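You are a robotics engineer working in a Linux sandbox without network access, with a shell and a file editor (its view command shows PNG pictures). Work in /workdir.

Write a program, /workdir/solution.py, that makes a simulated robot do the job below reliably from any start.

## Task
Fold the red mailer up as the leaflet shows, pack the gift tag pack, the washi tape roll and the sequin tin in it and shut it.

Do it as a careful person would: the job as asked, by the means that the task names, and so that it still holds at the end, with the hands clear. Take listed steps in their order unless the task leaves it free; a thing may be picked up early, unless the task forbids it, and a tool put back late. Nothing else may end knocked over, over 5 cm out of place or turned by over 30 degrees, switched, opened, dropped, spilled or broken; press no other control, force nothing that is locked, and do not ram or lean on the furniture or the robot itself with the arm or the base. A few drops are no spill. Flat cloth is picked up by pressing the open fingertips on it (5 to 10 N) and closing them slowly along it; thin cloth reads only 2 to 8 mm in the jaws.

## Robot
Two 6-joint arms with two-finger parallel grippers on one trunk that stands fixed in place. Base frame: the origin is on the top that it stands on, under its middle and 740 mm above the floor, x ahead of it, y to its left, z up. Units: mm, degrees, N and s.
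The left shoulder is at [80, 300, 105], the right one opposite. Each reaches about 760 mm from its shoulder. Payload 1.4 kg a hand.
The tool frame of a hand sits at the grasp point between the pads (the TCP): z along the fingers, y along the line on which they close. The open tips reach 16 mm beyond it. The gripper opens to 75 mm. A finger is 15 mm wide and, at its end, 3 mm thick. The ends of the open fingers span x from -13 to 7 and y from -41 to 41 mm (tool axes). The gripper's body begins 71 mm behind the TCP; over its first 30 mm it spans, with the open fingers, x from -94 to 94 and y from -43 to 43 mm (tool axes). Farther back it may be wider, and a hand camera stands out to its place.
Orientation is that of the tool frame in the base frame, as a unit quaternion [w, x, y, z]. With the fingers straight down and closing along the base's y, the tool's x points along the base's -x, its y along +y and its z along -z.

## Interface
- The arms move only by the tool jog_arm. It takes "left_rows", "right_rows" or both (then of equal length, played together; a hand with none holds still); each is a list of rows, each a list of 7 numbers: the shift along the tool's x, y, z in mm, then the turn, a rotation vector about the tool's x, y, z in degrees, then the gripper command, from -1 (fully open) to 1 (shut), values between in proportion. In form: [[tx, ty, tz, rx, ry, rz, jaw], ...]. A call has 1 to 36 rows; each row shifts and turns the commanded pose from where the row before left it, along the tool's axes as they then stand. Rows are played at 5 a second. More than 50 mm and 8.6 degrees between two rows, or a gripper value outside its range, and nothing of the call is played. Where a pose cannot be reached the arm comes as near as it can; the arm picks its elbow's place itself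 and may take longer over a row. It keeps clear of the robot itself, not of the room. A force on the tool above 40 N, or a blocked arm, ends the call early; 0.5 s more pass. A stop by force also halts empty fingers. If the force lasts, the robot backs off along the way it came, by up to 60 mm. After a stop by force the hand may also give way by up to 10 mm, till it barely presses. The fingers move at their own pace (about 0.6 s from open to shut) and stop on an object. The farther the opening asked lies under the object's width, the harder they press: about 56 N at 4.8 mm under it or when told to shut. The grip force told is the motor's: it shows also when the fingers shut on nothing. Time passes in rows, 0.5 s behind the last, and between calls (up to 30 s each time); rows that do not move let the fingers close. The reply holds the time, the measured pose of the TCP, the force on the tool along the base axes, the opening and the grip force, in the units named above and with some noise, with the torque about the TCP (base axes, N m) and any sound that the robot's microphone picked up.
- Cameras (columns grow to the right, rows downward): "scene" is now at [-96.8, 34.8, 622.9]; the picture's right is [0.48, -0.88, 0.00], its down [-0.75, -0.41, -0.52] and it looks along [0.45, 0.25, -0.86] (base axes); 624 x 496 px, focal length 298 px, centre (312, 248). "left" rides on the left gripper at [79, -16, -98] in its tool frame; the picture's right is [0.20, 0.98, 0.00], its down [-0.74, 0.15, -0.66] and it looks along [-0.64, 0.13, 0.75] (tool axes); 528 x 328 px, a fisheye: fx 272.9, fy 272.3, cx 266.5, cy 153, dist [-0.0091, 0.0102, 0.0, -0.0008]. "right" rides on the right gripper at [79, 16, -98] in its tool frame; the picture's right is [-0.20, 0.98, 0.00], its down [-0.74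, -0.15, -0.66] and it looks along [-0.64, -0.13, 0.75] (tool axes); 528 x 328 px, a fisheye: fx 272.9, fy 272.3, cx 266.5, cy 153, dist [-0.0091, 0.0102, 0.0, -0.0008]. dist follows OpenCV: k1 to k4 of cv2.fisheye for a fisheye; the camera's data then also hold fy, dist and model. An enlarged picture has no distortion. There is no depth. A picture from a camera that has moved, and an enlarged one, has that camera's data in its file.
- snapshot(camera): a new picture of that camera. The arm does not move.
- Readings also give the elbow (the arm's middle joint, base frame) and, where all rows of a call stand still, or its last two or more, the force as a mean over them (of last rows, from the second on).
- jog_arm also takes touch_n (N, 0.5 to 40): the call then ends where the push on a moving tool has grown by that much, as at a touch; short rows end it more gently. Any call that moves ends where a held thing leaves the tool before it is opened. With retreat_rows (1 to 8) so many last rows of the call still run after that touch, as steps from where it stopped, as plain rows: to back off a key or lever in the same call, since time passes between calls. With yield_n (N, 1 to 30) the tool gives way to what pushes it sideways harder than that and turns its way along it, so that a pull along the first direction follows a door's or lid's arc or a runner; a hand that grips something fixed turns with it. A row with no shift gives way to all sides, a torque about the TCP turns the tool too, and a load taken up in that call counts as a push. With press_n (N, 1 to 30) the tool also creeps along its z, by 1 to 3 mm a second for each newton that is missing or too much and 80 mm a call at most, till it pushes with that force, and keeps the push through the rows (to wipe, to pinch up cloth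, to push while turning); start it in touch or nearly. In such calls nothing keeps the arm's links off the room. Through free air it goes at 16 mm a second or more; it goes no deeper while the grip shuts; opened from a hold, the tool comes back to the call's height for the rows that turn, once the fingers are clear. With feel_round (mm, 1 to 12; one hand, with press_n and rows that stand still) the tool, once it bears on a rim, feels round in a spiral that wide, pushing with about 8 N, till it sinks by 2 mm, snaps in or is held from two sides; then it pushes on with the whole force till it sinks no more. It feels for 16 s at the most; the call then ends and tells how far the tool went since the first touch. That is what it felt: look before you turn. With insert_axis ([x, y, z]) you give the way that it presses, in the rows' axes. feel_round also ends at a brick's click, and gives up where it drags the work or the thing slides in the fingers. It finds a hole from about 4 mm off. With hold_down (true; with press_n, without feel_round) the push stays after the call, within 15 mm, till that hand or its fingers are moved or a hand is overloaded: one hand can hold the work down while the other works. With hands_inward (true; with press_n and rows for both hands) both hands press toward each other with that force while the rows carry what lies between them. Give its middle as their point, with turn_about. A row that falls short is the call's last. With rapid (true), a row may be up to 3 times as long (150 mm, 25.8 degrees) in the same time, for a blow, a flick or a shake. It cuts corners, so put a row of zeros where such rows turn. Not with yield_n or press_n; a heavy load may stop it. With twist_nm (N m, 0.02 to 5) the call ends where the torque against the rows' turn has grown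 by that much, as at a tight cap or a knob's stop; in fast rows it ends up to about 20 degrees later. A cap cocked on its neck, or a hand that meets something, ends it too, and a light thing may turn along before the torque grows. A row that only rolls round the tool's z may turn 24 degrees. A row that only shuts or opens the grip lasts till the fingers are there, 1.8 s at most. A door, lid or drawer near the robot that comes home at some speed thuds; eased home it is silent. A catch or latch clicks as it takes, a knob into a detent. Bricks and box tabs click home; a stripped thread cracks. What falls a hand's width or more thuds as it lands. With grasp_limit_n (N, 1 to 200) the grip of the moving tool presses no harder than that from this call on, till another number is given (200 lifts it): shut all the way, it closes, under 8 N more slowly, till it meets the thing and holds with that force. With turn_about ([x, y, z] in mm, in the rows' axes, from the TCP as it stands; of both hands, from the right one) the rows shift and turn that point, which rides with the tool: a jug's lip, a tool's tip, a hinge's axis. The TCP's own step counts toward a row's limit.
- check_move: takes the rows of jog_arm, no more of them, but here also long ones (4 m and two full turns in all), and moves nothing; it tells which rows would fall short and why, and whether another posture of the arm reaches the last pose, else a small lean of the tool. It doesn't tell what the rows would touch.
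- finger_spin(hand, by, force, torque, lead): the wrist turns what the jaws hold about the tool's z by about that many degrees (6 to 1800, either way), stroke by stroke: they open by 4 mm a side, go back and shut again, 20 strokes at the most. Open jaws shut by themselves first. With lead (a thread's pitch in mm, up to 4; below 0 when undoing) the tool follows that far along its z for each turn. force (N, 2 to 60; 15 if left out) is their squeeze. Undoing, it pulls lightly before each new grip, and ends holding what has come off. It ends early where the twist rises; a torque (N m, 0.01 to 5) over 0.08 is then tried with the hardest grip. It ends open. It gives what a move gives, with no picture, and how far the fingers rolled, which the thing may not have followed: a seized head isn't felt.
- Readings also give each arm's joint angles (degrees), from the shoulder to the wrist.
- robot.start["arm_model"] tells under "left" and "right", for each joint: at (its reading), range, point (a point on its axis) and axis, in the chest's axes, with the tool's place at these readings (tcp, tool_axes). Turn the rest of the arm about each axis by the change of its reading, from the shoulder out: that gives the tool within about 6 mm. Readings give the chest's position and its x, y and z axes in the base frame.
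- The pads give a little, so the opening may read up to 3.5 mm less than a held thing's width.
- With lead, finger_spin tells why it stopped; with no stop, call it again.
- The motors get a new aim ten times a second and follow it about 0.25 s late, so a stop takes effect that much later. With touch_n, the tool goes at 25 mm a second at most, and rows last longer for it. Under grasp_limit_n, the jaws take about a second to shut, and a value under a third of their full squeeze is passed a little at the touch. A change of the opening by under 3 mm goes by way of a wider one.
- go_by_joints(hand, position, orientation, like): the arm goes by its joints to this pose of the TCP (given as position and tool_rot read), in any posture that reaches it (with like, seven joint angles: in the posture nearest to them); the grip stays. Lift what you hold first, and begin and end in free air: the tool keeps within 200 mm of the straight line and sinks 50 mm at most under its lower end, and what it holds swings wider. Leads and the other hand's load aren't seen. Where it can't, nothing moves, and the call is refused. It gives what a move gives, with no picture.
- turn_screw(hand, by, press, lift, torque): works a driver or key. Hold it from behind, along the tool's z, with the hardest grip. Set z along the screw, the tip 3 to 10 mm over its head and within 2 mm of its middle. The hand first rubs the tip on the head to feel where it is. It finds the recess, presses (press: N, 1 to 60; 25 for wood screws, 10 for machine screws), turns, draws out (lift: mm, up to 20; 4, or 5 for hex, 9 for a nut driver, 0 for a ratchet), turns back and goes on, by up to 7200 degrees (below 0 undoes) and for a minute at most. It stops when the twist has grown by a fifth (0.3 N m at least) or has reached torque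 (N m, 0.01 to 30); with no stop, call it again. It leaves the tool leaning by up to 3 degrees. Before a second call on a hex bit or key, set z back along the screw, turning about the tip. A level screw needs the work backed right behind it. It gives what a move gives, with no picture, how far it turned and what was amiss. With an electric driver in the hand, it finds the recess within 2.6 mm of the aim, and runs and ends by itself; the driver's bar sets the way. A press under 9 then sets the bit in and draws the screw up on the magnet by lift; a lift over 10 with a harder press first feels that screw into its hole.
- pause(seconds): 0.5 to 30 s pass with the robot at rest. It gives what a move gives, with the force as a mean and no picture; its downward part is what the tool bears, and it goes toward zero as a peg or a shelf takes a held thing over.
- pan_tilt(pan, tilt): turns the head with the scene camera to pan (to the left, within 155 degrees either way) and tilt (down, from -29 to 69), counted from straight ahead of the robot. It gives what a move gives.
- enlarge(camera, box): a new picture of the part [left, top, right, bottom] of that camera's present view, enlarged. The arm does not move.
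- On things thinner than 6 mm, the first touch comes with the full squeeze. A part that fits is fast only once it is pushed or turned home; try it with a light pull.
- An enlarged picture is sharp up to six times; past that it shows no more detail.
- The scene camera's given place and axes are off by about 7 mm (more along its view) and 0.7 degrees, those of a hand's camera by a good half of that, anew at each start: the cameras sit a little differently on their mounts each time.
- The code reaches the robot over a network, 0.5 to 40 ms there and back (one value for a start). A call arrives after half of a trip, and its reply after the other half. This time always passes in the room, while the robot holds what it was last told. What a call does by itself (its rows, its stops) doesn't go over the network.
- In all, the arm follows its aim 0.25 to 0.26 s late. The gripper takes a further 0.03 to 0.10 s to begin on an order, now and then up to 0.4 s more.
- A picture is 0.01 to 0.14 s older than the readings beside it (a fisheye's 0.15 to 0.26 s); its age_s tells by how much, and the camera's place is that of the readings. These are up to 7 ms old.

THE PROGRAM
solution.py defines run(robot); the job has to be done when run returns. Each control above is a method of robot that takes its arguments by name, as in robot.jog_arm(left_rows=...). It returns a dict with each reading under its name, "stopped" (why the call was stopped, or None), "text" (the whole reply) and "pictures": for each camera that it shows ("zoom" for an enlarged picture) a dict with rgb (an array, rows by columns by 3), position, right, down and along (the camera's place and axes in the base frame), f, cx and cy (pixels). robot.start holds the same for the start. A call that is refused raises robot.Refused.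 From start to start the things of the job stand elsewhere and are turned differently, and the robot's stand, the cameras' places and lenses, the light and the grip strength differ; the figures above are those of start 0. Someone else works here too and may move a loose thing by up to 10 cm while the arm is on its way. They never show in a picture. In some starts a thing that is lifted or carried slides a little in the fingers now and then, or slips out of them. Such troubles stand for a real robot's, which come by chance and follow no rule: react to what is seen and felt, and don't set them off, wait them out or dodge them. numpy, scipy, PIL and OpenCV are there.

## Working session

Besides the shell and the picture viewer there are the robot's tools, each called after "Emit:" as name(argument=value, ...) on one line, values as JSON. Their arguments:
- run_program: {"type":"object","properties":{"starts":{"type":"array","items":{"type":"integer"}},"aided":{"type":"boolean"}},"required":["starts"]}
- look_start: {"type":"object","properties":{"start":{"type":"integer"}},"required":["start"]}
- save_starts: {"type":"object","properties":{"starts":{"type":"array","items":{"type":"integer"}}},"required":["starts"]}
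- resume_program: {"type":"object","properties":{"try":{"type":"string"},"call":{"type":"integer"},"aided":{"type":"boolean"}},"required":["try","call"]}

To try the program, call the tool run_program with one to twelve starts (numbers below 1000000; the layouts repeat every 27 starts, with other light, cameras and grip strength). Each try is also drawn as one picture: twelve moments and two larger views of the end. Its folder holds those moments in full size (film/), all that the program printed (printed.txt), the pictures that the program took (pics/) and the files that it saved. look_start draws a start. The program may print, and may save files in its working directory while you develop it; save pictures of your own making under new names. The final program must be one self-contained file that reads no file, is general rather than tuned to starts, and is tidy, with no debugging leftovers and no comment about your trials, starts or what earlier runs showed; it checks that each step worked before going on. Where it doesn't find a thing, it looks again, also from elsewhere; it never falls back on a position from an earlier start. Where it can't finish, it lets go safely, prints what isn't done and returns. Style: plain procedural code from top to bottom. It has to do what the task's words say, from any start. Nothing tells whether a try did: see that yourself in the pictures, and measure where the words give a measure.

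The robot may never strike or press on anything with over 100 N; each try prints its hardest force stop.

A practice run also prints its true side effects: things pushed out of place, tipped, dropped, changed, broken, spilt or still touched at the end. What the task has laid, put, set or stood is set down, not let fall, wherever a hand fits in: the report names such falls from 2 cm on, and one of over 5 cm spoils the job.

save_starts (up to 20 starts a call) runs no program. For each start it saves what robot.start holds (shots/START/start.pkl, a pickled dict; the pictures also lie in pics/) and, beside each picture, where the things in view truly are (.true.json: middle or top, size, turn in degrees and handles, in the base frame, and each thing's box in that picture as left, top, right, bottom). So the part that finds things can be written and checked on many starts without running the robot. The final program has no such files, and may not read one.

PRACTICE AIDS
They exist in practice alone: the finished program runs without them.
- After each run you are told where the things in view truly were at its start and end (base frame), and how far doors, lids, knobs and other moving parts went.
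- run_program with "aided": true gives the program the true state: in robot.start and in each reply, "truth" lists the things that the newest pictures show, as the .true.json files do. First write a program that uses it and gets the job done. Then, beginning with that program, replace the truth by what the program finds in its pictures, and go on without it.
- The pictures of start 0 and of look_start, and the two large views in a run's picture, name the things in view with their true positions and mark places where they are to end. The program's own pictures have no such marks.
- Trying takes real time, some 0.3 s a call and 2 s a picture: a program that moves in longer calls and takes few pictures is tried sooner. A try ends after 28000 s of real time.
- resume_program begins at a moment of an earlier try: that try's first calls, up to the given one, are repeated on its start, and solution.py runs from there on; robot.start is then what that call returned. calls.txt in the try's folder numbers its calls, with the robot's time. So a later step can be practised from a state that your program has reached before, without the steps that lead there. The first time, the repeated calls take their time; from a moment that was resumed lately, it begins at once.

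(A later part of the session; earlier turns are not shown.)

Emit:
run_program(starts=[94,95,96,97,98,99,100,101,102,103,104,105])

```text
start 94: the program ran to its end; ended at 935 s after 509 calls; force stops 0; side effects: none; picture: runs/092_start94/film.png
truly, at the start (base frame, mm): red mailer middle [238.0, 126.0, 2.0], turned 123.0 degrees; gift tag pack middle [3.0, 486.0, 14.0], turned 107.0 degrees; red mailer inside top [235.0, 124.0, 3.0], turned 123.0 degrees; washi tape roll middle [91.0, 508.0, 14.0], turned 104.0 degrees; sequin tin middle [178.0, 530.0, 14.0], turned 104.0 degrees; red mailer front wall middle [317.0, 177.0, 2.0], turned to 0.0 degrees (shut 90.0, open 0.0); red mailer right front ear middle [250.0, 279.0, 2.0], turned to -0.0 degrees (shut 90.0, open 0.0); red mailer left front ear middle [383.0, 74.0, 2.0], turned to -0.0 degrees (shut 90.0, open 0.0); red mailer right outer wall middle [167.0, 236.0, 2.0], turned to 0.0 degrees (shut 90.0, open 0.0); red mailer right wall top middle [148.0, 266.0, 2.0], turned to 0.0 degrees (shut 90.0, open 0.0); red mailer left inner wall middle [349.0, -44.0, 2.0], turned to 0.0 degrees (shut 90.0, open 0.0); red mailer right inner wall middle [128.0, 296.0, 2.0], turned to 0.0 degrees (shut 90.0, open 0.0); red mailer left wall top middle [329.0, -14.0, 2.0], turned to 0.0 degrees (shut 90.0, open 0.0); red mailer left outer wall middle [310.0, 16.0, 2.0], turned to 0.0 degrees (shut 90.0, open 0.0); red mailer left back ear middle [227.0, -27.0, 2.0], turned to 0.0 degrees (shut 90.0, open 0.0); red mailer back wall middle [159.0, 75.0, 2.0], turned to -0.0 degrees (shut 90.0, open 0.0)
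truly, at the end (base frame, mm): red mailer middle [276.0, -17.0, 2.0], turned -113.0 degrees; red mailer right wall top middle [240.0, -105.0, 67.0], turned to 85.5 degrees (shut 90.0, open 0.0); red mailer right outer wall middle [238.0, -108.0, 34.0], turned to 89.6 degrees (shut 90.0, open 0.0); red mailer right inner wall middle [241.0, -101.0, 35.0], turned to 93.9 degrees (shut 90.0, open 0.0); red mailer right lid wing middle [243.0, -97.0, 40.0], turned to 90.7 degrees (shut 90.0, open 0.0); red mailer left front ear middle [280.0, 85.0, 35.0], turned to 89.6 degrees (shut 90.0, open 0.0); red mailer left wall top middle [313.0, 71.0, 67.0], turned to 83.5 degrees (shut 90.0, open 0.0); red mailer left outer wall middle [315.0, 74.0, 34.0], turned to 89.6 degrees (shut 90.0, open 0.0); red mailer right front ear middle [206.0, -91.0, 35.0], turned to 89.6 degrees (shut 90.0, open 0.0); red mailer left inner wall middle [312.0, 67.0, 35.0], turned to 95.8 degrees (shut 90.0, open 0.0); red mailer left lid wing middle [310.0, 62.0, 40.0], turned to 93.3 degrees (shut 90.0, open 0.0); red mailer back wall middle [333.0, -40.0, 34.0], turned to 91.2 degrees (shut 90.0, open 0.0); red mailer lid middle [277.0, -17.0, 64.0], turned to 91.0 degrees (shut 90.0, open 0.0); red mailer front wall middle [218.0, 8.0, 34.0], turned to 85.7 degrees (shut 90.0, open 0.0); red mailer tuck flap middle [222.0, 6.0, 33.0], turned to 88.6 degrees (shut 90.0, open 0.0); small kit board middle [91.0, 512.0, 3.0], turned 104.0 degrees
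truly, parts that move: red mailer front wall turns from 90 (shut) to 0 (open) degrees: 0 at the start, 0 to 90.9 on the way, 85.7 at the end; red mailer right front ear turns from 90 (shut) to 0 (open) degrees: -0 at the start, -0 to 162.6 on the way, 89.6 at the end; red mailer left front ear turns from 90 (shut) to 0 (open) degrees: -0 at the start, -0 to 168 on the way, 89.6 at the end; red mailer right outer wall turns from 90 (shut) to 0 (open) degrees: 0 at the start, 0 to 90.5 on the way, 89.6 at the end; red mailer right wall top turns from 90 (shut) to 0 (open) degrees: 0 at the start, -0.1 to 98.8 on the way, 85.5 at the end; red mailer left inner wall turns from 90 (shut) to 0 (open) degrees: 0 at the start, 0 to 109.2 on the way, 95.8 at the end; red mailer right inner wall turns from 90 (shut) to 0 (open) degrees: 0 at the start, 0 to 109.9 on the way, 93.9 at the end; red mailer left wall top turns from 90 (shut) to 0 (open) degrees: 0 at the start, 0 to 98.8 on the way, 83.5 at the end
The mailer is folded, packed and shut.

start 95: the program ran to its end; ended at 963 s after 537 calls; force stops 0; side effects: none; picture: runs/092_start95/film.png
truly, at the start (base frame, mm): red mailer middle [245.0, 110.0, 2.0], turned 120.0 degrees; gift tag pack middle [182.0, 619.0, 14.0], turned 5.0 degrees; red mailer inside top [242.0, 108.0, 3.0], turned 120.0 degrees; washi tape roll middle [186.0, 529.0, 14.0], turned 2.0 degrees; sequin tin middle [189.0, 439.0, 14.0], turned 2.0 degrees; red mailer right front ear middle [265.0, 262.0, 2.0], turned to -0.0 degrees (shut 90.0, open 0.0); red mailer front wall middle [327.0, 156.0, 2.0], turned to 0.0 degrees (shut 90.0, open 0.0); red mailer right outer wall middle [180.0, 223.0, 2.0],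 turned to 0.0 degrees (shut 90.0, open 0.0); red mailer right wall top middle [162.0, 254.0, 2.0], turned to 0.0 degrees (shut 90.0, open 0.0); red mailer left inner wall middle [346.0, -66.0, 2.0], turned to 0.0 degrees (shut 90.0, open 0.0); red mailer left front ear middle [387.0, 50.0, 2.0], turned to -0.0 degrees (shut 90.0, open 0.0); red mailer right inner wall middle [144.0, 285.0, 2.0], turned to 0.0 degrees (shut 90.0, open 0.0); red mailer left wall top middle [329.0, -35.0, 2.0], turned to 0.0 degrees (shut 90.0, open 0.0); red mailer left outer wall middle [311.0, -4.0, 2.0], turned to 0.0 degrees (shut 90.0, open 0.0); red mailer left back ear middle [226.0, -43.0, 2.0], turned to 0.0 degrees (shut 90.0, open 0.0); small kit board middle [186.0, 529.0, 3.0], turned 2.0 degrees
truly, at the end (base frame, mm): red mailer middle [277.0, -7.0, 2.0], turned -109.0 degrees; red mailer inside top [281.0, -9.0, 3.0], turned -109.0 degrees; red mailer right wall top middle [245.0, -97.0, 67.0], turned to 81.1 degrees (shut 90.0, open 0.0); red mailer right outer wall middle [244.0, -100.0, 34.0], turned to 89.6 degrees (shut 90.0, open 0.0); red mailer left wall top middle [308.0, 83.0, 67.0], turned to 86.4 degrees (shut 90.0, open 0.0); red mailer left front ear middle [273.0, 95.0, 35.0], turned to 89.6 degrees (shut 90.0, open 0.0); red mailer right inner wall middle [246.0, -93.0, 36.0], turned to 98.2 degrees (shut 90.0, open 0.0); red mailer right lid wing middle [248.0, -89.0, 40.0], turned to 90.8 degrees (shut 90.0, open 0.0); red mailer left outer wall middle [310.0, 86.0, 34.0], turned to 89.6 degrees (shut 90.0, open 0.0); red mailer left inner wall middle [307.0, 79.0, 35.0], turned to 93.0 degrees (shut 90.0, open 0.0); red mailer left lid wing middle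 [306.0, 73.0, 40.0], turned to 93.6 degrees (shut 90.0, open 0.0); red mailer right front ear middle [210.0, -85.0, 35.0], turned to 89.6 degrees (shut 90.0, open 0.0); small kit board middle [186.0, 533.0, 3.0], turned 2.0 degrees; red mailer back wall middle [334.0, -27.0, 34.0], turned to 91.2 degrees (shut 90.0, open 0.0); red mailer lid middle [277.0, -7.0, 64.0], turned to 91.0 degrees (shut 90.0, open 0.0); red mailer front wall middle [216.0, 14.0, 34.0], turned to 84.5 degrees (shut 90.0, open 0.0)
truly, parts that move: red mailer right front ear turns from 90 (shut) to 0 (open) degrees: -0 at the start, -0 to 169 on the way, 89.6 at the end; red mailer front wall turns from 90 (shut) to 0 (open) degrees: 0 at the start, 0 to 90.5 on the way, 84.5 at the end; red mailer right outer wall turns from 90 (shut) to 0 (open) degrees: 0 at the start, 0 to 90.6 on the way, 89.6 at the end; red mailer right wall top turns from 90 (shut) to 0 (open) degrees: 0 at the start, 0 to 99 on the way, 81.1 at the end; red mailer left inner wall turns from 90 (shut) to 0 (open) degrees: 0 at the start, 0 to 110.5 on the way, 93 at the end; red mailer left front ear turns from 90 (shut) to 0 (open) degrees: -0 at the start, -0 to 165.5 on the way, 89.6 at the end; red mailer right inner wall turns from 90 (shut) to 0 (open) degrees: 0 at the start, 0 to 110.7 on the way, 98.2 at the end; red mailer left wall top turns from 90 (shut) to 0 (open) degrees: 0 at the start, 0 to 98.9 on the way, 86.4 at the end
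The mailer is folded, packed and shut.

start 96: the program ran to its end; ended at 995 s after 534 calls; force stops 0; side effects: none; picture: runs/092_start96/film.png
truly, at the start (base frame, mm): red mailer middle [305.0, 146.0, 2.0], turned 103.0 degrees; gift tag pack middle [156.0, 425.0, 14.0], turned 172.0 degrees; red mailer inside top [301.0, 146.0, 3.0], turned 103.0 degrees; washi tape roll middle [174.0, 513.0, 14.0], turned 169.0 degrees; sequin tin middle [191.0, 602.0, 14.0], turned 169.0 degrees; red mailer right front ear middle [367.0, 287.0, 2.0], turned to -0.0 degrees (shut 90.0, open 0.0); red mailer right outer wall middle [274.0, 274.0, 2.0], turned to 0.0 degrees (shut 90.0, open 0.0); red mailer front wall middle [396.0, 168.0, 2.0], turned to 0.0 degrees (shut 90.0, open 0.0); red mailer right wall top middle [266.0, 309.0, 2.0], turned to 0.0 degrees (shut 90.0, open 0.0); red mailer right inner wall middle [258.0, 343.0, 2.0], turned to 0.0 degrees (shut 90.0, open 0.0); red mailer right back ear middle [186.0, 244.0, 2.0], turned to 0.0 degrees (shut 90.0, open 0.0); red mailer left front ear middle [423.0, 49.0, 2.0], turned to -0.0 degrees (shut 90.0, open 0.0); red mailer back wall middle [213.0, 125.0, 2.0], turned to -0.0 degrees (shut 90.0, open 0.0); red mailer left inner wall middle [352.0, -50.0, 2.0], turned to 0.0 degrees (shut 90.0, open 0.0); red mailer left outer wall middle [335.0, 19.0, 2.0], turned to 0.0 degrees (shut 90.0, open 0.0); red mailer left wall top middle [343.0, -16.0, 2.0], turned to 0.0 degrees (shut 90.0, open 0.0)
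truly, at the end (base frame, mm): red mailer middle [273.0, -12.0, 2.0], turned -112.0 degrees; red mailer inside top [277.0, -13.0, 3.0], turned -112.0 degrees; red mailer right wall top middle [238.0, -100.0, 67.0], turned to 78.8 degrees (shut 90.0, open 0.0); red mailer right outer wall middle [236.0, -103.0, 34.0], turned to 89.7 degrees (shut 90.0, open 0.0); red mailer right inner wall middle [239.0, -96.0, 36.0], turned to 100.4 degrees (shut 90.0, open 0.0); red mailer right lid wing middle [241.0, -91.0, 40.0], turned to 93.5 degrees (shut 90.0, open 0.0); red mailer left front ear middle [274.0, 90.0, 35.0], turned to 89.5 degrees (shut 90.0, open 0.0); red mailer left wall top middle [308.0, 77.0, 67.0], turned to 84.4 degrees (shut 90.0, open 0.0); red mailer left outer wall middle [309.0, 80.0, 34.0], turned to 89.6 degrees (shut 90.0, open 0.0); red mailer right front ear middle [204.0, -86.0, 35.0], turned to 89.6 degrees (shut 90.0, open 0.0); red mailer left inner wall middle [307.0, 73.0, 35.0], turned to 94.9 degrees (shut 90.0, open 0.0); red mailer left lid wing middle [305.0, 68.0, 40.0], turned to 92.9 degrees (shut 90.0, open 0.0); small kit board middle [177.0, 517.0, 3.0], turned 169.0 degrees; red mailer back wall middle [329.0, -34.0, 34.0], turned to 91.2 degrees (shut 90.0, open 0.0); red mailer lid middle [273.0, -12.0, 64.0], turned to 91.0 degrees (shut 90.0, open 0.0); red mailer front wall middle [213.0, 12.0, 34.0], turned to 85.3 degrees (shut 90.0, open 0.0)
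truly, parts that move: red mailer right front ear turns from 90 (shut) to 0 (open) degrees: -0 at the start, -0 to 168.4 on the way, 89.6 at the end; red mailer right outer wall turns from 90 (shut) to 0 (open) degrees: 0 at the start, 0 to 90.6 on the way, 89.7 at the end; red mailer front wall turns from 90 (shut) to 0 (open) degrees: 0 at the start, 0 to 91.3 on the way, 85.3 at the end; red mailer right wall top turns from 90 (shut) to 0 (open) degrees: 0 at the start, -0.1 to 80.1 on the way, 78.8 at the end; red mailer right inner wall turns from 90 (shut) to 0 (open) degrees: 0 at the start, 0 to 111.9 on the way, 100.4 at the end; red mailer right back ear turns from 90 (shut) to 0 (open) degrees: 0 at the start, -27.9 to 145.8 on the way, 89.6 at the end; red mailer left front ear turns from 90 (shut) to 0 (open) degrees: -0 at the start, -0 to 165.3 on the way, 89.5 at the end; red mailer back wall turns from 90 (shut) to 0 (open) degrees: -0 at the start, -0.1 to 146.8 on the way, 91.2 at the end
The mailer is folded, packed and shut.

start 97: the program ran to its end; ended at 947 s after 521 calls; force stops 0; side effects: none; picture: runs/092_start97/film.png
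truly, at the start (base frame, mm): red mailer middle [312.0, 201.0, 2.0], turned 103.0 degrees; gift tag pack middle [-1.0, 624.0, 14.0], turned 86.0 degrees; red mailer inside top [308.0, 200.0, 3.0], turned 103.0 degrees; washi tape roll middle [88.0, 612.0, 14.0], turned 83.0 degrees; sequin tin middle [178.0, 601.0, 14.0], turned 83.0 degrees; red mailer right front ear middle [374.0, 342.0, 2.0], turned to -0.0 degrees (shut 90.0, open 0.0); red mailer front wall middle [404.0, 223.0, 2.0], turned to 0.0 degrees (shut 90.0, open 0.0); red mailer right outer wall middle [282.0, 328.0, 2.0], turned to 0.0 degrees (shut 90.0, open 0.0); red mailer right wall top middle [274.0, 363.0, 2.0], turned to 0.0 degrees (shut 90.0, open 0.0); red mailer right inner wall middle [266.0, 398.0, 2.0], turned to 0.0 degrees (shut 90.0, open 0.0); red mailer left front ear middle [431.0, 103.0, 2.0], turned to -0.0 degrees (shut 90.0, open 0.0); red mailer right back ear middle [194.0, 299.0, 2.0], turned to 0.0 degrees (shut 90.0, open 0.0); red mailer back wall middle [221.0, 179.0, 2.0], turned to -0.0 degrees (shut 90.0, open 0.0); red mailer left outer wall middle [343.0, 74.0, 2.0], turned to 0.0 degrees (shut 90.0, open 0.0); red mailer left wall top middle [351.0, 39.0, 2.0], turned to 0.0 degrees (shut 90.0, open 0.0); red mailer left back ear middle [250.0, 60.0, 2.0], turned to 0.0 degrees (shut 90.0, open 0.0)
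truly, at the end (base frame, mm): red mailer middle [263.0, -14.0, 2.0], turned -112.0 degrees; red mailer inside top [267.0, -15.0, 3.0], turned -112.0 degrees; red mailer right wall top middle [228.0, -102.0, 67.0], turned to 82.8 degrees (shut 90.0, open 0.0); red mailer right outer wall middle [227.0, -106.0, 34.0], turned to 89.6 degrees (shut 90.0, open 0.0); red mailer left wall top middle [298.0, 75.0, 67.0], turned to 84.2 degrees (shut 90.0, open 0.0); red mailer right inner wall middle [230.0, -99.0, 35.0], turned to 96.5 degrees (shut 90.0, open 0.0); red mailer right lid wing middle [232.0, -94.0, 40.0], turned to 92.6 degrees (shut 90.0, open 0.0); red mailer left outer wall middle [299.0, 78.0, 34.0], turned to 89.6 degrees (shut 90.0, open 0.0); red mailer left inner wall middle [297.0, 71.0, 35.0], turned to 95.2 degrees (shut 90.0, open 0.0); red mailer left lid wing middle [295.0, 66.0, 40.0], turned to 92.8 degrees (shut 90.0, open 0.0); red mailer right front ear middle [196.0, -90.0, 33.0], turned to 89.5 degrees (shut 90.0, open 0.0); red mailer back wall middle [320.0, -36.0, 34.0], turned to 91.2 degrees (shut 90.0, open 0.0); red mailer lid middle [263.0, -14.0, 64.0], turned to 91.0 degrees (shut 90.0, open 0.0); red mailer front wall middle [205.0, 9.0, 34.0], turned to 88.9 degrees (shut 90.0, open 0.0); red mailer tuck flap middle [208.0, 8.0, 33.0], turned to 88.6 degrees (shut 90.0, open 0.0); small kit board middle [88.0, 618.0, 3.0], turned 82.0 degrees
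truly, parts that move: red mailer right front ear turns from 90 (shut) to 0 (open) degrees: -0 at the start, -0 to 169.9 on the way, 89.5 at the end; red mailer front wall turns from 90 (shut) to 0 (open) degrees: 0 at the start, 0 to 90.7 on the way, 88.9 at the end; red mailer right outer wall turns from 90 (shut) to 0 (open) degrees: 0 at the start, 0 to 90.6 on the way, 89.6 at the end; red mailer right wall top turns from 90 (shut) to 0 (open) degrees: 0 at the start, 0 to 98.6 on the way, 82.8 at the end; red mailer right inner wall turns from 90 (shut) to 0 (open) degrees: 0 at the start, 0 to 110.5 on the way, 96.5 at the end; red mailer left front ear turns from 90 (shut) to 0 (open) degrees: -0 at the start, -0 to 167.9 on the way, 89.5 at the end; red mailer right back ear turns from 90 (shut) to 0 (open) degrees: 0 at the start, -27.5 to 150.7 on the way, 89.6 at the end; red mailer back wall turns from 90 (shut) to 0 (open) degrees: -0 at the start, -0.2 to 146.3 on the way, 91.2 at the end
The mailer is folded, packed and shut.

start 98: the program ran to its end; ended at 931 s after 509 calls; force stops 0; side effects: none; picture: runs/092_start98/film.png
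truly, at the start (base frame, mm): red mailer middle [291.0, 175.0, 2.0], turned 115.0 degrees; gift tag pack middle [59.0, 684.0, 14.0], turned 35.0 degrees; red mailer inside top [287.0, 174.0, 3.0], turned 115.0 degrees; washi tape roll middle [106.0, 608.0, 14.0], turned 32.0 degrees; sequin tin middle [154.0, 532.0, 14.0], turned 32.0 degrees; red mailer right front ear middle [323.0, 326.0, 2.0], turned to -0.0 degrees (shut 90.0, open 0.0); red mailer front wall middle [376.0, 215.0, 2.0], turned to 0.0 degrees (shut 90.0, open 0.0); red mailer right outer wall middle [235.0, 294.0, 2.0], turned to 0.0 degrees (shut 90.0, open 0.0); red mailer right wall top middle [220.0, 326.0, 2.0], turned to 0.0 degrees (shut 90.0, open 0.0); red mailer left front ear middle [427.0, 104.0, 2.0], turned to -0.0 degrees (shut 90.0, open 0.0); red mailer right inner wall middle [205.0, 358.0, 2.0], turned to 0.0 degrees (shut 90.0, open 0.0); red mailer left outer wall middle [347.0, 57.0, 2.0], turned to 0.0 degrees (shut 90.0, open 0.0); red mailer right back ear middle [155.0, 247.0, 2.0], turned to 0.0 degrees (shut 90.0, open 0.0); red mailer back wall middle [206.0, 135.0, 2.0], turned to -0.0 degrees (shut 90.0, open 0.0); red mailer left wall top middle [362.0, 24.0, 2.0], turned to 0.0 degrees (shut 90.0, open 0.0); red mailer left inner wall middle [377.0, -8.0, 2.0], turned to 0.0 degrees (shut 90.0, open 0.0)
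truly, at the end (base frame, mm): red mailer middle [273.0, -12.0, 2.0], turned -112.0 degrees; red mailer inside top [276.0, -13.0, 3.0], turned -112.0 degrees; red mailer right wall top middle [237.0, -100.0, 67.0], turned to 79.3 degrees (shut 90.0, open 0.0); red mailer right outer wall middle [235.0, -103.0, 34.0], turned to 89.7 degrees (shut 90.0, open 0.0); red mailer right inner wall middle [238.0, -96.0, 36.0], turned to 99.9 degrees (shut 90.0, open 0.0); red mailer right lid wing middle [240.0, -92.0, 40.0], turned to 92.2 degrees (shut 90.0, open 0.0); red mailer left wall top middle [309.0, 76.0, 67.0], turned to 86.3 degrees (shut 90.0, open 0.0); red mailer left outer wall middle [310.0, 80.0, 34.0], turned to 89.6 degrees (shut 90.0, open 0.0); red mailer left inner wall middle [307.0, 73.0, 35.0], turned to 93.1 degrees (shut 90.0, open 0.0); red mailer right front ear middle [204.0, -87.0, 33.0], turned to 89.7 degrees (shut 90.0, open 0.0); red mailer left lid wing middle [305.0, 68.0, 40.0], turned to 93.1 degrees (shut 90.0, open 0.0); red mailer back wall middle [329.0, -35.0, 34.0], turned to 91.2 degrees (shut 90.0, open 0.0); red mailer lid middle [273.0, -12.0, 64.0], turned to 91.0 degrees (shut 90.0, open 0.0); red mailer front wall middle [215.0, 12.0, 34.0], turned to 88.5 degrees (shut 90.0, open 0.0); red mailer tuck flap middle [218.0, 11.0, 33.0], turned to 88.6 degrees (shut 90.0, open 0.0); small kit board middle [108.0, 613.0, 3.0], turned 32.0 degrees
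truly, parts that move: red mailer right front ear turns from 90 (shut) to 0 (open) degrees: -0 at the start, -0 to 165.2 on the way, 89.7 at the end; red mailer front wall turns from 90 (shut) to 0 (open) degrees: 0 at the start, 0 to 91.3 on the way, 88.5 at the end; red mailer right outer wall turns from 90 (shut) to 0 (open) degrees: 0 at the start, 0 to 90.6 on the way, 89.7 at the end; red mailer right wall top turns from 90 (shut) to 0 (open) degrees: 0 at the start, 0 to 80.9 on the way, 79.3 at the end; red mailer left front ear turns from 90 (shut) to 0 (open) degrees: -0 at the start, -0 to 163.9 on the way, 89.6 at the end; red mailer right inner wall turns from 90 (shut) to 0 (open) degrees: 0 at the start, 0 to 111 on the way, 99.9 at the end; red mailer left outer wall turns from 90 (shut) to 0 (open) degrees: 0 at the start, 0 to 90.5 on the way, 89.6 at the end; red mailer right back ear turns from 90 (shut) to 0 (open) degrees: 0 at the start, -28.6 to 150.8 on the way, 89.6 at the end
The mailer is folded, packed and shut.

start 99: the program ran to its end; ended at 986 s after 546 calls; force stops 0; side effects: none; picture: runs/092_start99/film.png
truly, at the start (base frame, mm): red mailer middle [223.0, 161.0, 2.0], turned 72.0 degrees; gift tag pack middle [165.0, 505.0, 14.0], turned 151.0 degrees; red mailer inside top [219.0, 162.0, 3.0], turned 72.0 degrees; washi tape roll middle [213.0, 582.0, 14.0], turned 148.0 degrees; sequin tin middle [260.0, 658.0, 14.0], turned 148.0 degrees; red mailer right front ear middle [349.0, 248.0, 2.0], turned to -0.0 degrees (shut 90.0, open 0.0); red mailer right wall top middle [275.0, 319.0, 2.0], turned to 0.0 degrees (shut 90.0, open 0.0); red mailer right inner wall middle [286.0, 353.0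, 2.0], turned to 0.0 degrees (shut 90.0, open 0.0); red mailer right outer wall middle [264.0, 285.0, 2.0], turned to 0.0 degrees (shut 90.0, open 0.0); red mailer front wall middle [312.0, 132.0, 2.0], turned to 0.0 degrees (shut 90.0, open 0.0); red mailer right back ear middle [173.0, 306.0, 2.0], turned to 0.0 degrees (shut 90.0, open 0.0); red mailer back wall middle [133.0, 190.0, 2.0], turned to -0.0 degrees (shut 90.0, open 0.0); red mailer left front ear middle [273.0, 16.0, 2.0], turned to -0.0 degrees (shut 90.0, open 0.0); red mailer right lid wing middle [80.0, 325.0, 2.0], turned to 0.0 degrees (shut 90.0, open 0.0); red mailer left outer wall middle [182.0, 36.0, 2.0], turned to 0.0 degrees (shut 90.0, open 0.0); small kit board middle [213.0, 582.0, 3.0], turned 148.0 degrees
truly, at the end (base frame, mm): red mailer middle [279.0, -15.0, 2.0], turned -113.0 degrees; red mailer inside top [283.0, -17.0, 3.0], turned -113.0 degrees; red mailer right wall top middle [242.0, -103.0, 67.0], turned to 87.3 degrees (shut 90.0, open 0.0); red mailer right outer wall middle [240.0, -106.0, 34.0], turned to 89.6 degrees (shut 90.0, open 0.0); red mailer right inner wall middle [243.0, -99.0, 35.0], turned to 92.1 degrees (shut 90.0, open 0.0); red mailer right lid wing middle [246.0, -94.0, 40.0], turned to 92.1 degrees (shut 90.0, open 0.0); red mailer left front ear middle [283.0, 87.0, 35.0], turned to 89.5 degrees (shut 90.0, open 0.0); red mailer left wall top middle [317.0, 72.0, 67.0], turned to 84.0 degrees (shut 90.0, open 0.0); red mailer left outer wall middle [318.0, 75.0, 34.0], turned to 89.6 degrees (shut 90.0, open 0.0); red mailer left inner wall middle [315.0, 69.0, 35.0], turned to 95.3 degrees (shut 90.0, open 0.0); red mailer right front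 ear middle [207.0, -88.0, 35.0], turned to 89.5 degrees (shut 90.0, open 0.0); red mailer left lid wing middle [313.0, 63.0, 40.0], turned to 93.9 degrees (shut 90.0, open 0.0); red mailer back wall middle [335.0, -39.0, 34.0], turned to 91.2 degrees (shut 90.0, open 0.0); red mailer lid middle [279.0, -15.0, 64.0], turned to 91.0 degrees (shut 90.0, open 0.0); red mailer front wall middle [220.0, 11.0, 34.0], turned to 84.2 degrees (shut 90.0, open 0.0); red mailer tuck flap middle [225.0, 8.0, 33.0], turned to 88.4 degrees (shut 90.0, open 0.0)
truly, parts that move: red mailer right front ear turns from 90 (shut) to 0 (open) degrees: -0 at the start, -0 to 170.2 on the way, 89.5 at the end; red mailer right wall top turns from 90 (shut) to 0 (open) degrees: 0 at the start, -0.1 to 98.5 on the way, 87.3 at the end; red mailer right inner wall turns from 90 (shut) to 0 (open) degrees: 0 at the start, 0 to 111.4 on the way, 92.1 at the end; red mailer right outer wall turns from 90 (shut) to 0 (open) degrees: 0 at the start, -0.4 to 90.6 on the way, 89.6 at the end; red mailer front wall turns from 90 (shut) to 0 (open) degrees: 0 at the start, 0 to 90.6 on the way, 84.2 at the end; red mailer right back ear turns from 90 (shut) to 0 (open) degrees: 0 at the start, -24.4 to 151.6 on the way, 89.6 at the end; red mailer back wall turns from 90 (shut) to 0 (open) degrees: -0 at the start, -0.2 to 145.2 on the way, 91.2 at the end; red mailer left front ear turns from 90 (shut) to 0 (open) degrees: -0 at the start, -0 to 168 on the way, 89.5 at the end
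The mailer is folded, packed and shut.

start 100: the program ran to its end; ended at 965 s after 524 calls; force stops 1, the hardest at 40 N; side effects: none; picture: runs/092_start100/film.png
truly, at the start (base frame, mm): red mailer middle [276.0, 162.0, 2.0], turned 63.0 degrees; gift tag pack middle [25.0, 689.0, 14.0], turned 39.0 degrees; red mailer inside top [272.0, 163.0, 3.0], turned 63.0 degrees; washi tape roll middle [78.0, 616.0, 14.0], turned 36.0 degrees; sequin tin middle [130.0, 543.0, 14.0], turned 36.0 degrees; red mailer right wall top middle [350.0, 311.0, 2.0], turned to 0.0 degrees (shut 90.0, open 0.0); red mailer right inner wall middle [366.0, 342.0, 2.0], turned to 0.0 degrees (shut 90.0, open 0.0); red mailer right outer wall middle [334.0, 279.0, 2.0], turned to 0.0 degrees (shut 90.0, open 0.0); red mailer right front ear middle [413.0, 230.0, 2.0], turned to -0.0 degrees (shut 90.0, open 0.0); red mailer right back ear middle [248.0, 313.0, 2.0], turned to 0.0 degrees (shut 90.0, open 0.0); red mailer front wall middle [360.0, 120.0, 2.0], turned to 0.0 degrees (shut 90.0, open 0.0); red mailer back wall middle [191.0, 204.0, 2.0], turned to -0.0 degrees (shut 90.0, open 0.0); red mailer right lid wing middle [158.0, 345.0, 2.0], turned to 0.0 degrees (shut 90.0, open 0.0); red mailer lid middle [109.0, 245.0, 2.0], turned to -0.0 degrees (shut 90.0, open 0.0); red mailer left front ear middle [304.0, 11.0, 2.0], turned to -0.0 degrees (shut 90.0, open 0.0); red mailer left outer wall middle [217.0, 44.0, 2.0], turned to 0.0 degrees (shut 90.0, open 0.0)
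truly, at the end (base frame, mm): red mailer middle [267.0, -13.0, 2.0], turned -111.0 degrees; red mailer inside top [270.0, -14.0, 3.0], turned -111.0 degrees; red mailer right wall top middle [233.0, -102.0, 67.0], turned to 83.3 degrees (shut 90.0, open 0.0); red mailer right outer wall middle [232.0, -105.0, 34.0], turned to 89.6 degrees (shut 90.0, open 0.0); red mailer right inner wall middle [234.0, -98.0, 35.0], turned to 96.0 degrees (shut 90.0, open 0.0); red mailer left front ear middle [266.0, 89.0, 35.0], turned to 89.6 degrees (shut 90.0, open 0.0); red mailer left wall top middle [301.0, 76.0, 67.0], turned to 85.1 degrees (shut 90.0, open 0.0); red mailer right lid wing middle [237.0, -93.0, 40.0], turned to 92.6 degrees (shut 90.0, open 0.0); red mailer left outer wall middle [302.0, 79.0, 34.0], turned to 89.6 degrees (shut 90.0, open 0.0); red mailer left inner wall middle [299.0, 73.0, 35.0], turned to 94.2 degrees (shut 90.0, open 0.0); red mailer right front ear middle [198.0, -89.0, 35.0], turned to 89.6 degrees (shut 90.0, open 0.0); red mailer left lid wing middle [298.0, 67.0, 40.0], turned to 92.7 degrees (shut 90.0, open 0.0); red mailer back wall middle [324.0, -35.0, 34.0], turned to 91.2 degrees (shut 90.0, open 0.0); red mailer lid middle [267.0, -13.0, 64.0], turned to 90.9 degrees (shut 90.0, open 0.0); red mailer front wall middle [206.0, 10.0, 34.0], turned to 84.1 degrees (shut 90.0, open 0.0); red mailer tuck flap middle [212.0, 8.0, 33.0], turned to 88.5 degrees (shut 90.0, open 0.0)
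truly, parts that move: red mailer right wall top turns from 90 (shut) to 0 (open) degrees: 0 at the start, 0 to 98.9 on the way, 83.3 at the end; red mailer right inner wall turns from 90 (shut) to 0 (open) degrees: 0 at the start, 0 to 110.7 on the way, 96 at the end; red mailer right outer wall turns from 90 (shut) to 0 (open) degrees: 0 at the start, -0.1 to 90.5 on the way, 89.6 at the end; red mailer right front ear turns from 90 (shut) to 0 (open) degrees: -0 at the start, -0 to 164.5 on the way, 89.6 at the end; red mailer right back ear turns from 90 (shut) to 0 (open) degrees: 0 at the start, -29.5 to 151.1 on the way, 89.6 at the end; red mailer front wall turns from 90 (shut) to 0 (open) degrees: 0 at the start, 0 to 90.5 on the way, 84.1 at the end; red mailer back wall turns from 90 (shut) to 0 (open) degrees: -0 at the start, -0.2 to 147.4 on the way, 91.2 at the end; red mailer right lid wing turns from 90 (shut) to 0 (open) degrees: 0 at the start, 0 to 162.7 on the way, 92.6 at the end
The mailer is folded, packed and shut.

start 101: the program ran to its end; ended at 951 s after 527 calls; force stops 0; side effects: none; picture: runs/092_start101/film.png
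truly, at the start (base frame, mm): red mailer middle [348.0, 259.0, 2.0], turned 93.0 degrees; gift tag pack middle [171.0, 591.0, 14.0], turned -84.0 degrees; red mailer inside top [344.0, 258.0, 3.0], turned 93.0 degrees; washi tape roll middle [81.0, 587.0, 14.0], turned -87.0 degrees; sequin tin middle [-9.0, 582.0, 14.0], turned -87.0 degrees; red mailer front wall middle [442.0, 263.0, 2.0], turned to 0.0 degrees (shut 90.0, open 0.0); red mailer right front ear middle [434.0, 386.0, 2.0], turned to -0.0 degrees (shut 90.0, open 0.0); red mailer right outer wall middle [341.0, 389.0, 2.0], turned to 0.0 degrees (shut 90.0, open 0.0); red mailer right wall top middle [339.0, 425.0, 2.0], turned to 0.0 degrees (shut 90.0, open 0.0); red mailer back wall middle [254.0, 254.0, 2.0], turned to -0.0 degrees (shut 90.0, open 0.0); red mailer left front ear middle [447.0, 141.0, 2.0], turned to -0.0 degrees (shut 90.0, open 0.0); red mailer right back ear middle [249.0, 376.0, 2.0], turned to 0.0 degrees (shut 90.0, open 0.0); red mailer left outer wall middle [355.0, 128.0, 2.0], turned to 0.0 degrees (shut 90.0, open 0.0); red mailer right inner wall middle [338.0, 460.0, 2.0], turned to 0.0 degrees (shut 90.0, open 0.0); red mailer left wall top middle [357.0, 92.0, 2.0], turned to 0.0 degrees (shut 90.0, open 0.0); red mailer left back ear middle [262.0, 131.0, 2.0], turned to 0.0 degrees (shut 90.0, open 0.0)
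truly, at the end (base frame, mm): red mailer middle [275.0, -10.0, 2.0], turned -112.0 degrees; red mailer inside top [278.0, -12.0, 3.0], turned -112.0 degrees; red mailer right wall top middle [239.0, -98.0, 67.0], turned to 80.7 degrees (shut 90.0, open 0.0); red mailer right outer wall middle [237.0, -101.0, 34.0], turned to 89.6 degrees (shut 90.0, open 0.0); red mailer left front ear middle [276.0, 92.0, 35.0], turned to 89.6 degrees (shut 90.0, open 0.0); red mailer right inner wall middle [240.0, -95.0, 36.0], turned to 98.6 degrees (shut 90.0, open 0.0); red mailer left wall top middle [310.0, 78.0, 67.0], turned to 86.7 degrees (shut 90.0, open 0.0); red mailer right lid wing middle [243.0, -90.0, 40.0], turned to 92.7 degrees (shut 90.0, open 0.0); red mailer left outer wall middle [312.0, 81.0, 34.0], turned to 89.6 degrees (shut 90.0, open 0.0); red mailer left inner wall middle [309.0, 75.0, 35.0], turned to 92.6 degrees (shut 90.0, open 0.0); red mailer left lid wing middle [307.0, 69.0, 40.0], turned to 93.6 degrees (shut 90.0, open 0.0); red mailer right front ear middle [204.0, -84.0, 35.0], turned to 89.5 degrees (shut 90.0, open 0.0); red mailer back wall middle [331.0, -33.0, 34.0], turned to 91.2 degrees (shut 90.0, open 0.0); red mailer lid middle [275.0, -10.0, 64.0], turned to 91.0 degrees (shut 90.0, open 0.0); red mailer front wall middle [215.0, 14.0, 34.0], turned to 84.1 degrees (shut 90.0, open 0.0); red mailer tuck flap middle [220.0, 12.0, 33.0], turned to 88.5 degrees (shut 90.0, open 0.0)
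truly, parts that move: red mailer front wall turns from 90 (shut) to 0 (open) degrees: 0 at the start, 0 to 91.2 on the way, 84.1 at the end; red mailer right front ear turns from 90 (shut) to 0 (open) degrees: -0 at the start, -0 to 163.9 on the way, 89.5 at the end; red mailer right outer wall turns from 90 (shut) to 0 (open) degrees: 0 at the start, 0 to 90.5 on the way, 89.6 at the end; red mailer right wall top turns from 90 (shut) to 0 (open) degrees: 0 at the start, 0 to 98.9 on the way, 80.7 at the end; red mailer back wall turns from 90 (shut) to 0 (open) degrees: -0 at the start, -0.1 to 146.4 on the way, 91.2 at the end; red mailer left front ear turns from 90 (shut) to 0 (open) degrees: -0 at the start, -0 to 165.7 on the way, 89.6 at the end; red mailer right back ear turns from 90 (shut) to 0 (open) degrees: 0 at the start, -27.8 to 151.1 on the way, 89.6 at the end; red mailer left outer wall turns from 90 (shut) to 0 (open) degrees: 0 at the start, 0 to 90.5 on the way, 89.6 at the end
The mailer is folded, packed and shut.

start 102: the program ran to its end; ended at 1045 s after 568 calls; force stops 1, the hardest at 40 N; side effects: none; picture: runs/092_start102/film.png
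truly, at the start (base frame, mm): red mailer middle [237.0, 156.0, 2.0], turned 100.0 degrees; gift tag pack middle [182.0, 481.0, 14.0], turned 160.0 degrees; red mailer inside top [233.0, 155.0, 3.0], turned 100.0 degrees; washi tape roll middle [217.0, 564.0, 14.0], turned 157.0 degrees; sequin tin middle [252.0, 647.0, 14.0], turned 157.0 degrees; red mailer right front ear middle [307.0, 292.0, 2.0], turned to -0.0 degrees (shut 90.0, open 0.0); red mailer front wall middle [329.0, 172.0, 2.0], turned to 0.0 degrees (shut 90.0, open 0.0); red mailer right outer wall middle [214.0, 285.0, 2.0], turned to 0.0 degrees (shut 90.0, open 0.0); red mailer right wall top middle [208.0, 320.0, 2.0], turned to 0.0 degrees (shut 90.0, open 0.0); red mailer right inner wall middle [202.0, 355.0, 2.0], turned to 0.0 degrees (shut 90.0, open 0.0); red mailer left front ear middle [349.0, 51.0, 2.0], turned to -0.0 degrees (shut 90.0, open 0.0); red mailer right back ear middle [124.0, 260.0, 2.0], turned to 0.0 degrees (shut 90.0, open 0.0); red mailer left inner wall middle [271.0, -43.0, 2.0], turned to 0.0 degrees (shut 90.0, open 0.0); red mailer back wall middle [144.0, 140.0, 2.0], turned to -0.0 degrees (shut 90.0, open 0.0); red mailer left outer wall middle [259.0, 27.0, 2.0], turned to 0.0 degrees (shut 90.0, open 0.0); red mailer left wall top middle [265.0, -9.0, 2.0], turned to 0.0 degrees (shut 90.0, open 0.0)
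truly, at the end (base frame, mm): red mailer middle [277.0, -17.0, 2.0], turned -110.0 degrees; red mailer inside top [280.0, -18.0, 3.0], turned -110.0 degrees; red mailer right wall top middle [244.0, -106.0, 67.0], turned to 83.1 degrees (shut 90.0, open 0.0); red mailer right outer wall middle [243.0, -109.0, 34.0], turned to 89.6 degrees (shut 90.0, open 0.0); red mailer right inner wall middle [245.0, -103.0, 35.0], turned to 96.2 degrees (shut 90.0, open 0.0); red mailer right lid wing middle [247.0, -97.0, 40.0], turned to 93.3 degrees (shut 90.0, open 0.0); red mailer left wall top middle [309.0, 72.0, 67.0], turned to 84.7 degrees (shut 90.0, open 0.0); red mailer left outer wall middle [311.0, 76.0, 34.0], turned to 89.6 degrees (shut 90.0, open 0.0); red mailer right front ear middle [211.0, -94.0, 34.0], turned to 89.6 degrees (shut 90.0, open 0.0); red mailer left inner wall middle [308.0, 69.0, 35.0], turned to 94.7 degrees (shut 90.0, open 0.0); red mailer left lid wing middle [307.0, 63.0, 40.0], turned to 93.7 degrees (shut 90.0, open 0.0); red mailer back wall middle [334.0, -38.0, 34.0], turned to 91.2 degrees (shut 90.0, open 0.0); red mailer lid middle [277.0, -17.0, 64.0], turned to 91.0 degrees (shut 90.0, open 0.0); small kit board middle [217.0, 565.0, 3.0], turned 157.0 degrees; red mailer front wall middle [218.0, 5.0, 34.0], turned to 88.2 degrees (shut 90.0, open 0.0); red mailer tuck flap middle [221.0, 3.0, 33.0], turned to 88.6 degrees (shut 90.0, open 0.0)
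truly, parts that move: red mailer right front ear turns from 90 (shut) to 0 (open) degrees: -0 at the start, -0 to 168.2 on the way, 89.6 at the end; red mailer front wall turns from 90 (shut) to 0 (open) degrees: 0 at the start, 0 to 91.1 on the way, 88.2 at the end; red mailer right outer wall turns from 90 (shut) to 0 (open) degrees: 0 at the start, 0 to 90.6 on the way, 89.6 at the end; red mailer right wall top turns from 90 (shut) to 0 (open) degrees: 0 at the start, -0.1 to 98.8 on the way, 83.1 at the end; red mailer right inner wall turns from 90 (shut) to 0 (open) degrees: 0 at the start, 0 to 111.4 on the way, 96.2 at the end; red mailer left front ear turns from 90 (shut) to 0 (open) degrees: -0 at the start, -0 to 168 on the way, 89.6 at the end; red mailer right back ear turns from 90 (shut) to 0 (open) degrees: 0 at the start, -27.8 to 154.4 on the way, 89.6 at the end; red mailer left inner wall turns from 90 (shut) to 0 (open) degrees: 0 at the start, -0.1 to 109.7 on the way, 94.7 at the end
The mailer is folded, packed and shut.

start 103: the program ran to its end; ended at 943 s after 521 calls; force stops 0; side effects: none; picture: runs/092_start103/film.png
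truly, at the start (base frame, mm): red mailer middle [305.0, 182.0, 2.0], turned 116.0 degrees; gift tag pack middle [425.0, 554.0, 14.0], turned -115.0 degrees; red mailer inside top [302.0, 180.0, 3.0], turned 116.0 degrees; washi tape roll middle [345.0, 596.0, 14.0], turned -118.0 degrees; sequin tin middle [265.0, 638.0, 14.0], turned -118.0 degrees; red mailer right inner wall middle [216.0, 363.0, 2.0], turned to 0.0 degrees (shut 90.0, open 0.0); small kit board middle [345.0, 596.0, 3.0], turned -118.0 degrees; red mailer right wall top middle [231.0, 332.0, 2.0], turned to 0.0 degrees (shut 90.0, open 0.0); red mailer right outer wall middle [247.0, 300.0, 2.0], turned to 0.0 degrees (shut 90.0, open 0.0); red mailer right front ear middle [334.0, 333.0, 2.0], turned to -0.0 degrees (shut 90.0, open 0.0); red mailer left inner wall middle [395.0, 1.0, 2.0], turned to 0.0 degrees (shut 90.0, open 0.0); red mailer right back ear middle [168.0, 251.0, 2.0], turned to 0.0 degrees (shut 90.0, open 0.0); red mailer left wall top middle [379.0, 33.0, 2.0], turned to 0.0 degrees (shut 90.0, open 0.0); red mailer left back ear middle [277.0, 31.0, 2.0], turned to 0.0 degrees (shut 90.0, open 0.0); mailer leaflet middle [-141.0, 314.0, 133.0], turned 86.0 degrees; red mailer right lid wing middle [88.0, 199.0, 2.0], turned to 0.0 degrees (shut 90.0, open 0.0)
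truly, at the end (base frame, mm): red mailer middle [267.0, -13.0, 2.0], turned -111.0 degrees; red mailer inside top [270.0, -14.0, 3.0], turned -111.0 degrees; red mailer right wall top middle [232.0, -101.0, 67.0], turned to 82.1 degrees (shut 90.0, open 0.0); red mailer right outer wall middle [231.0, -104.0, 34.0], turned to 89.6 degrees (shut 90.0, open 0.0); red mailer right inner wall middle [234.0, -98.0, 35.0], turned to 97.2 degrees (shut 90.0, open 0.0); red mailer right lid wing middle [236.0, -93.0, 40.0], turned to 92.6 degrees (shut 90.0, open 0.0); red mailer left front ear middle [266.0, 90.0, 36.0], turned to 89.9 degrees (shut 90.0, open 0.0); red mailer left wall top middle [301.0, 76.0, 67.0], turned to 83.6 degrees (shut 90.0, open 0.0); red mailer left outer wall middle [302.0, 79.0, 34.0], turned to 89.6 degrees (shut 90.0, open 0.0); red mailer left inner wall middle [300.0, 73.0, 35.0], turned to 95.7 degrees (shut 90.0, open 0.0); red mailer right front ear middle [197.0, -88.0, 36.0], turned to 89.6 degrees (shut 90.0, open 0.0); red mailer left lid wing middle [298.0, 67.0, 40.0], turned to 92.5 degrees (shut 90.0, open 0.0); red mailer back wall middle [323.0, -35.0, 34.0], turned to 91.2 degrees (shut 90.0, open 0.0); red mailer lid middle [267.0, -13.0, 64.0], turned to 91.0 degrees (shut 90.0, open 0.0); red mailer front wall middle [206.0, 11.0, 34.0], turned to 83.8 degrees (shut 90.0, open 0.0); red mailer tuck flap middle [212.0, 9.0, 33.0], turned to 88.4 degrees (shut 90.0, open 0.0)
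truly, parts that move: red mailer right inner wall turns from 90 (shut) to 0 (open) degrees: 0 at the start, 0 to 111.1 on the way, 97.2 at the end; red mailer right wall top turns from 90 (shut) to 0 (open) degrees: 0 at the start, 0 to 98.7 on the way, 82.1 at the end; red mailer right outer wall turns from 90 (shut) to 0 (open) degrees: 0 at the start, 0 to 90.6 on the way, 89.6 at the end; red mailer right front ear turns from 90 (shut) to 0 (open) degrees: -0 at the start, -0 to 167.6 on the way, 89.6 at the end; red mailer left inner wall turns from 90 (shut) to 0 (open) degrees: 0 at the start, 0 to 109.8 on the way, 95.7 at the end; red mailer right back ear turns from 90 (shut) to 0 (open) degrees: 0 at the start, -29.9 to 147 on the way, 89.6 at the end; red mailer left wall top turns from 90 (shut) to 0 (open) degrees: 0 at the start, 0 to 98.7 on the way, 83.6 at the end; red mailer left back ear turns from 90 (shut) to 0 (open) degrees: 0 at the start, -29.9 to 149.7 on the way, 89.6 at the end
The mailer is folded, packed and shut.

start 104: the program ran to its end; ended at 958 s after 527 calls; force stops 0; side effects: none; picture: runs/092_start104/film.png
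truly, at the start (base frame, mm): red mailer middle [293.0, 93.0, 2.0], turned 53.0 degrees; gift tag pack middle [212.0, 393.0, 14.0], turned 168.0 degrees; red mailer inside top [290.0, 96.0, 3.0], turned 53.0 degrees; washi tape roll middle [235.0, 480.0, 14.0], turned 165.0 degrees; sequin tin middle [258.0, 567.0, 14.0], turned 165.0 degrees; small kit board middle [235.0, 480.0, 3.0], turned 165.0 degrees; red mailer right lid wing middle [212.0, 295.0, 2.0], turned to 0.0 degrees (shut 90.0, open 0.0); red mailer left front ear middle [293.0, -60.0, 2.0], turned to -0.0 degrees (shut 90.0, open 0.0); red mailer tuck flap middle [74.0, 260.0, 2.0], turned to -0.0 degrees (shut 90.0, open 0.0); red mailer left inner wall middle [170.0, -68.0, 2.0], turned to 0.0 degrees (shut 90.0, open 0.0); red mailer right back ear middle [294.0, 247.0, 2.0], turned to 0.0 degrees (shut 90.0, open 0.0); red mailer left wall top middle [192.0, -39.0, 2.0], turned to 0.0 degrees (shut 90.0, open 0.0); red mailer front wall middle [368.0, 36.0, 2.0], turned to 0.0 degrees (shut 90.0, open 0.0); red mailer lid middle [145.0, 206.0, 2.0], turned to -0.0 degrees (shut 90.0, open 0.0); red mailer left outer wall middle [214.0, -11.0, 2.0], turned to 0.0 degrees (shut 90.0, open 0.0); red mailer right inner wall middle [416.0, 254.0, 2.0], turned to 0.0 degrees (shut 90.0, open 0.0)
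truly, at the end (base frame, mm): red mailer middle [262.0, -9.0, 2.0], turned -111.0 degrees; red mailer inside top [266.0, -10.0, 3.0], turned -111.0 degrees; red mailer right wall top middle [228.0, -98.0, 67.0], turned to 83.7 degrees (shut 90.0, open 0.0); red mailer left front ear middle [261.0, 93.0, 35.0], turned to 89.6 degrees (shut 90.0, open 0.0); red mailer right outer wall middle [227.0, -101.0, 34.0], turned to 89.6 degrees (shut 90.0, open 0.0); red mailer left wall top middle [296.0, 80.0, 67.0], turned to 85.9 degrees (shut 90.0, open 0.0); small kit board middle [239.0, 484.0, 3.0], turned 166.0 degrees; red mailer right inner wall middle [229.0, -94.0, 35.0], turned to 95.7 degrees (shut 90.0, open 0.0); red mailer right lid wing middle [232.0, -89.0, 40.0], turned to 91.6 degrees (shut 90.0, open 0.0); red mailer left outer wall middle [297.0, 83.0, 34.0], turned to 89.6 degrees (shut 90.0, open 0.0); red mailer left inner wall middle [295.0, 77.0, 35.0], turned to 93.4 degrees (shut 90.0, open 0.0); red mailer left lid wing middle [293.0, 71.0, 40.0], turned to 93.9 degrees (shut 90.0, open 0.0); red mailer right front ear middle [193.0, -84.0, 35.0], turned to 89.5 degrees (shut 90.0, open 0.0); red mailer back wall middle [319.0, -30.0, 34.0], turned to 91.2 degrees (shut 90.0, open 0.0); red mailer lid middle [262.0, -9.0, 64.0], turned to 91.0 degrees (shut 90.0, open 0.0); red mailer front wall middle [201.0, 15.0, 34.0], turned to 84.1 degrees (shut 90.0, open 0.0)
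truly, parts that move: red mailer right lid wing turns from 90 (shut) to 0 (open) degrees: 0 at the start, -0.8 to 161.4 on the way, 91.6 at the end; red mailer left front ear turns from 90 (shut) to 0 (open) degrees: -0 at the start, -0 to 167.1 on the way, 89.6 at the end; red mailer tuck flap turns from 90 (shut) to 0 (open) degrees: -0 at the start, -17.8 to 117.6 on the way, 88.5 at the end; red mailer left inner wall turns from 90 (shut) to 0 (open) degrees: 0 at the start, 0 to 108.7 on the way, 93.4 at the end; red mailer right back ear turns from 90 (shut) to 0 (open) degrees: 0 at the start, -27.9 to 154.4 on the way, 89.6 at the end; red mailer left wall top turns from 90 (shut) to 0 (open) degrees: 0 at the start, 0 to 98.7 on the way, 85.9 at the end; red mailer front wall turns from 90 (shut) to 0 (open) degrees: 0 at the start, 0 to 90.8 on the way, 84.1 at the end; red mailer lid turns from 90 (shut) to 0 (open) degrees: -0 at the start, -14.9 to 91.1 on the way, 91 at the end
The mailer is folded, packed and shut.

start 105: the program ran to its end; ended at 919 s after 509 calls; force stops 0; side effects: none; picture: runs/092_start105/film.png
truly, at the start (base frame, mm): red mailer middle [267.0, 164.0, 2.0], turned 66.0 degrees; gift tag pack middle [141.0, 684.0, 14.0], turned -7.0 degrees; red mailer inside top [263.0, 166.0, 3.0], turned 66.0 degrees; washi tape roll middle [125.0, 596.0, 14.0], turned -10.0 degrees; sequin tin middle [109.0, 507.0, 14.0], turned -10.0 degrees; red mailer right front ear middle [402.0, 237.0, 2.0], turned to -0.0 degrees (shut 90.0, open 0.0); red mailer right wall top middle [336.0, 316.0, 2.0], turned to 0.0 degrees (shut 90.0, open 0.0); red mailer right inner wall middle [350.0, 348.0, 2.0],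 turned to 0.0 degrees (shut 90.0, open 0.0); red mailer right outer wall middle [321.0, 283.0, 2.0], turned to 0.0 degrees (shut 90.0, open 0.0); red mailer right back ear middle [233.0, 314.0, 2.0], turned to 0.0 degrees (shut 90.0, open 0.0); red mailer front wall middle [352.0, 125.0, 2.0], turned to 0.0 degrees (shut 90.0, open 0.0); red mailer back wall middle [181.0, 203.0, 2.0], turned to -0.0 degrees (shut 90.0, open 0.0); red mailer right lid wing middle [142.0, 343.0, 2.0], turned to 0.0 degrees (shut 90.0, open 0.0); red mailer left front ear middle [300.0, 14.0, 2.0], turned to -0.0 degrees (shut 90.0, open 0.0); red mailer lid middle [97.0, 241.0, 2.0], turned to -0.0 degrees (shut 90.0, open 0.0); red mailer left outer wall middle [212.0, 45.0, 2.0], turned to 0.0 degrees (shut 90.0, open 0.0)
truly, at the end (base frame, mm): red mailer middle [275.0, -11.0, 2.0], turned -111.0 degrees; red mailer inside top [279.0, -12.0, 3.0], turned -111.0 degrees; red mailer right wall top middle [241.0, -100.0, 67.0], turned to 86.2 degrees (shut 90.0, open 0.0); red mailer right outer wall middle [240.0, -103.0, 34.0], turned to 89.6 degrees (shut 90.0, open 0.0); red mailer right inner wall middle [243.0, -96.0, 35.0], turned to 93.2 degrees (shut 90.0, open 0.0); red mailer left wall top middle [309.0, 78.0, 67.0], turned to 83.2 degrees (shut 90.0, open 0.0); red mailer right lid wing middle [245.0, -92.0, 40.0], turned to 92.2 degrees (shut 90.0, open 0.0); red mailer left front ear middle [275.0, 91.0, 35.0], turned to 89.5 degrees (shut 90.0, open 0.0); red mailer left outer wall middle [310.0, 81.0, 34.0], turned to 89.6 degrees (shut 90.0, open 0.0); red mailer left inner wall middle [307.0, 75.0, 35.0], turned to 96.1 degrees (shut 90.0, open 0.0); red mailer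 right front ear middle [207.0, -87.0, 35.0], turned to 89.5 degrees (shut 90.0, open 0.0); red mailer left lid wing middle [306.0, 69.0, 40.0], turned to 93.4 degrees (shut 90.0, open 0.0); red mailer back wall middle [332.0, -32.0, 34.0], turned to 91.2 degrees (shut 90.0, open 0.0); red mailer lid middle [275.0, -11.0, 64.0], turned to 91.0 degrees (shut 90.0, open 0.0); red mailer front wall middle [215.0, 12.0, 34.0], turned to 85.9 degrees (shut 90.0, open 0.0); red mailer tuck flap middle [220.0, 10.0, 33.0], turned to 88.6 degrees (shut 90.0, open 0.0)
truly, parts that move: red mailer right front ear turns from 90 (shut) to 0 (open) degrees: -0 at the start, -0 to 168 on the way, 89.5 at the end; red mailer right wall top turns from 90 (shut) to 0 (open) degrees: 0 at the start, 0 to 98.6 on the way, 86.2 at the end; red mailer right inner wall turns from 90 (shut) to 0 (open) degrees: 0 at the start, 0 to 111.2 on the way, 93.2 at the end; red mailer right outer wall turns from 90 (shut) to 0 (open) degrees: 0 at the start, 0 to 90.6 on the way, 89.6 at the end; red mailer right back ear turns from 90 (shut) to 0 (open) degrees: 0 at the start, -27.9 to 153.6 on the way, 89.6 at the end; red mailer front wall turns from 90 (shut) to 0 (open) degrees: 0 at the start, 0 to 90.3 on the way, 85.9 at the end; red mailer back wall turns from 90 (shut) to 0 (open) degrees: -0 at the start, -0.2 to 146.5 on the way, 91.2 at the end; red mailer right lid wing turns from 90 (shut) to 0 (open) degrees: 0 at the start, -0.2 to 159.8 on the way, 92.2 at the end
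The mailer is folded, packed and shut.
```

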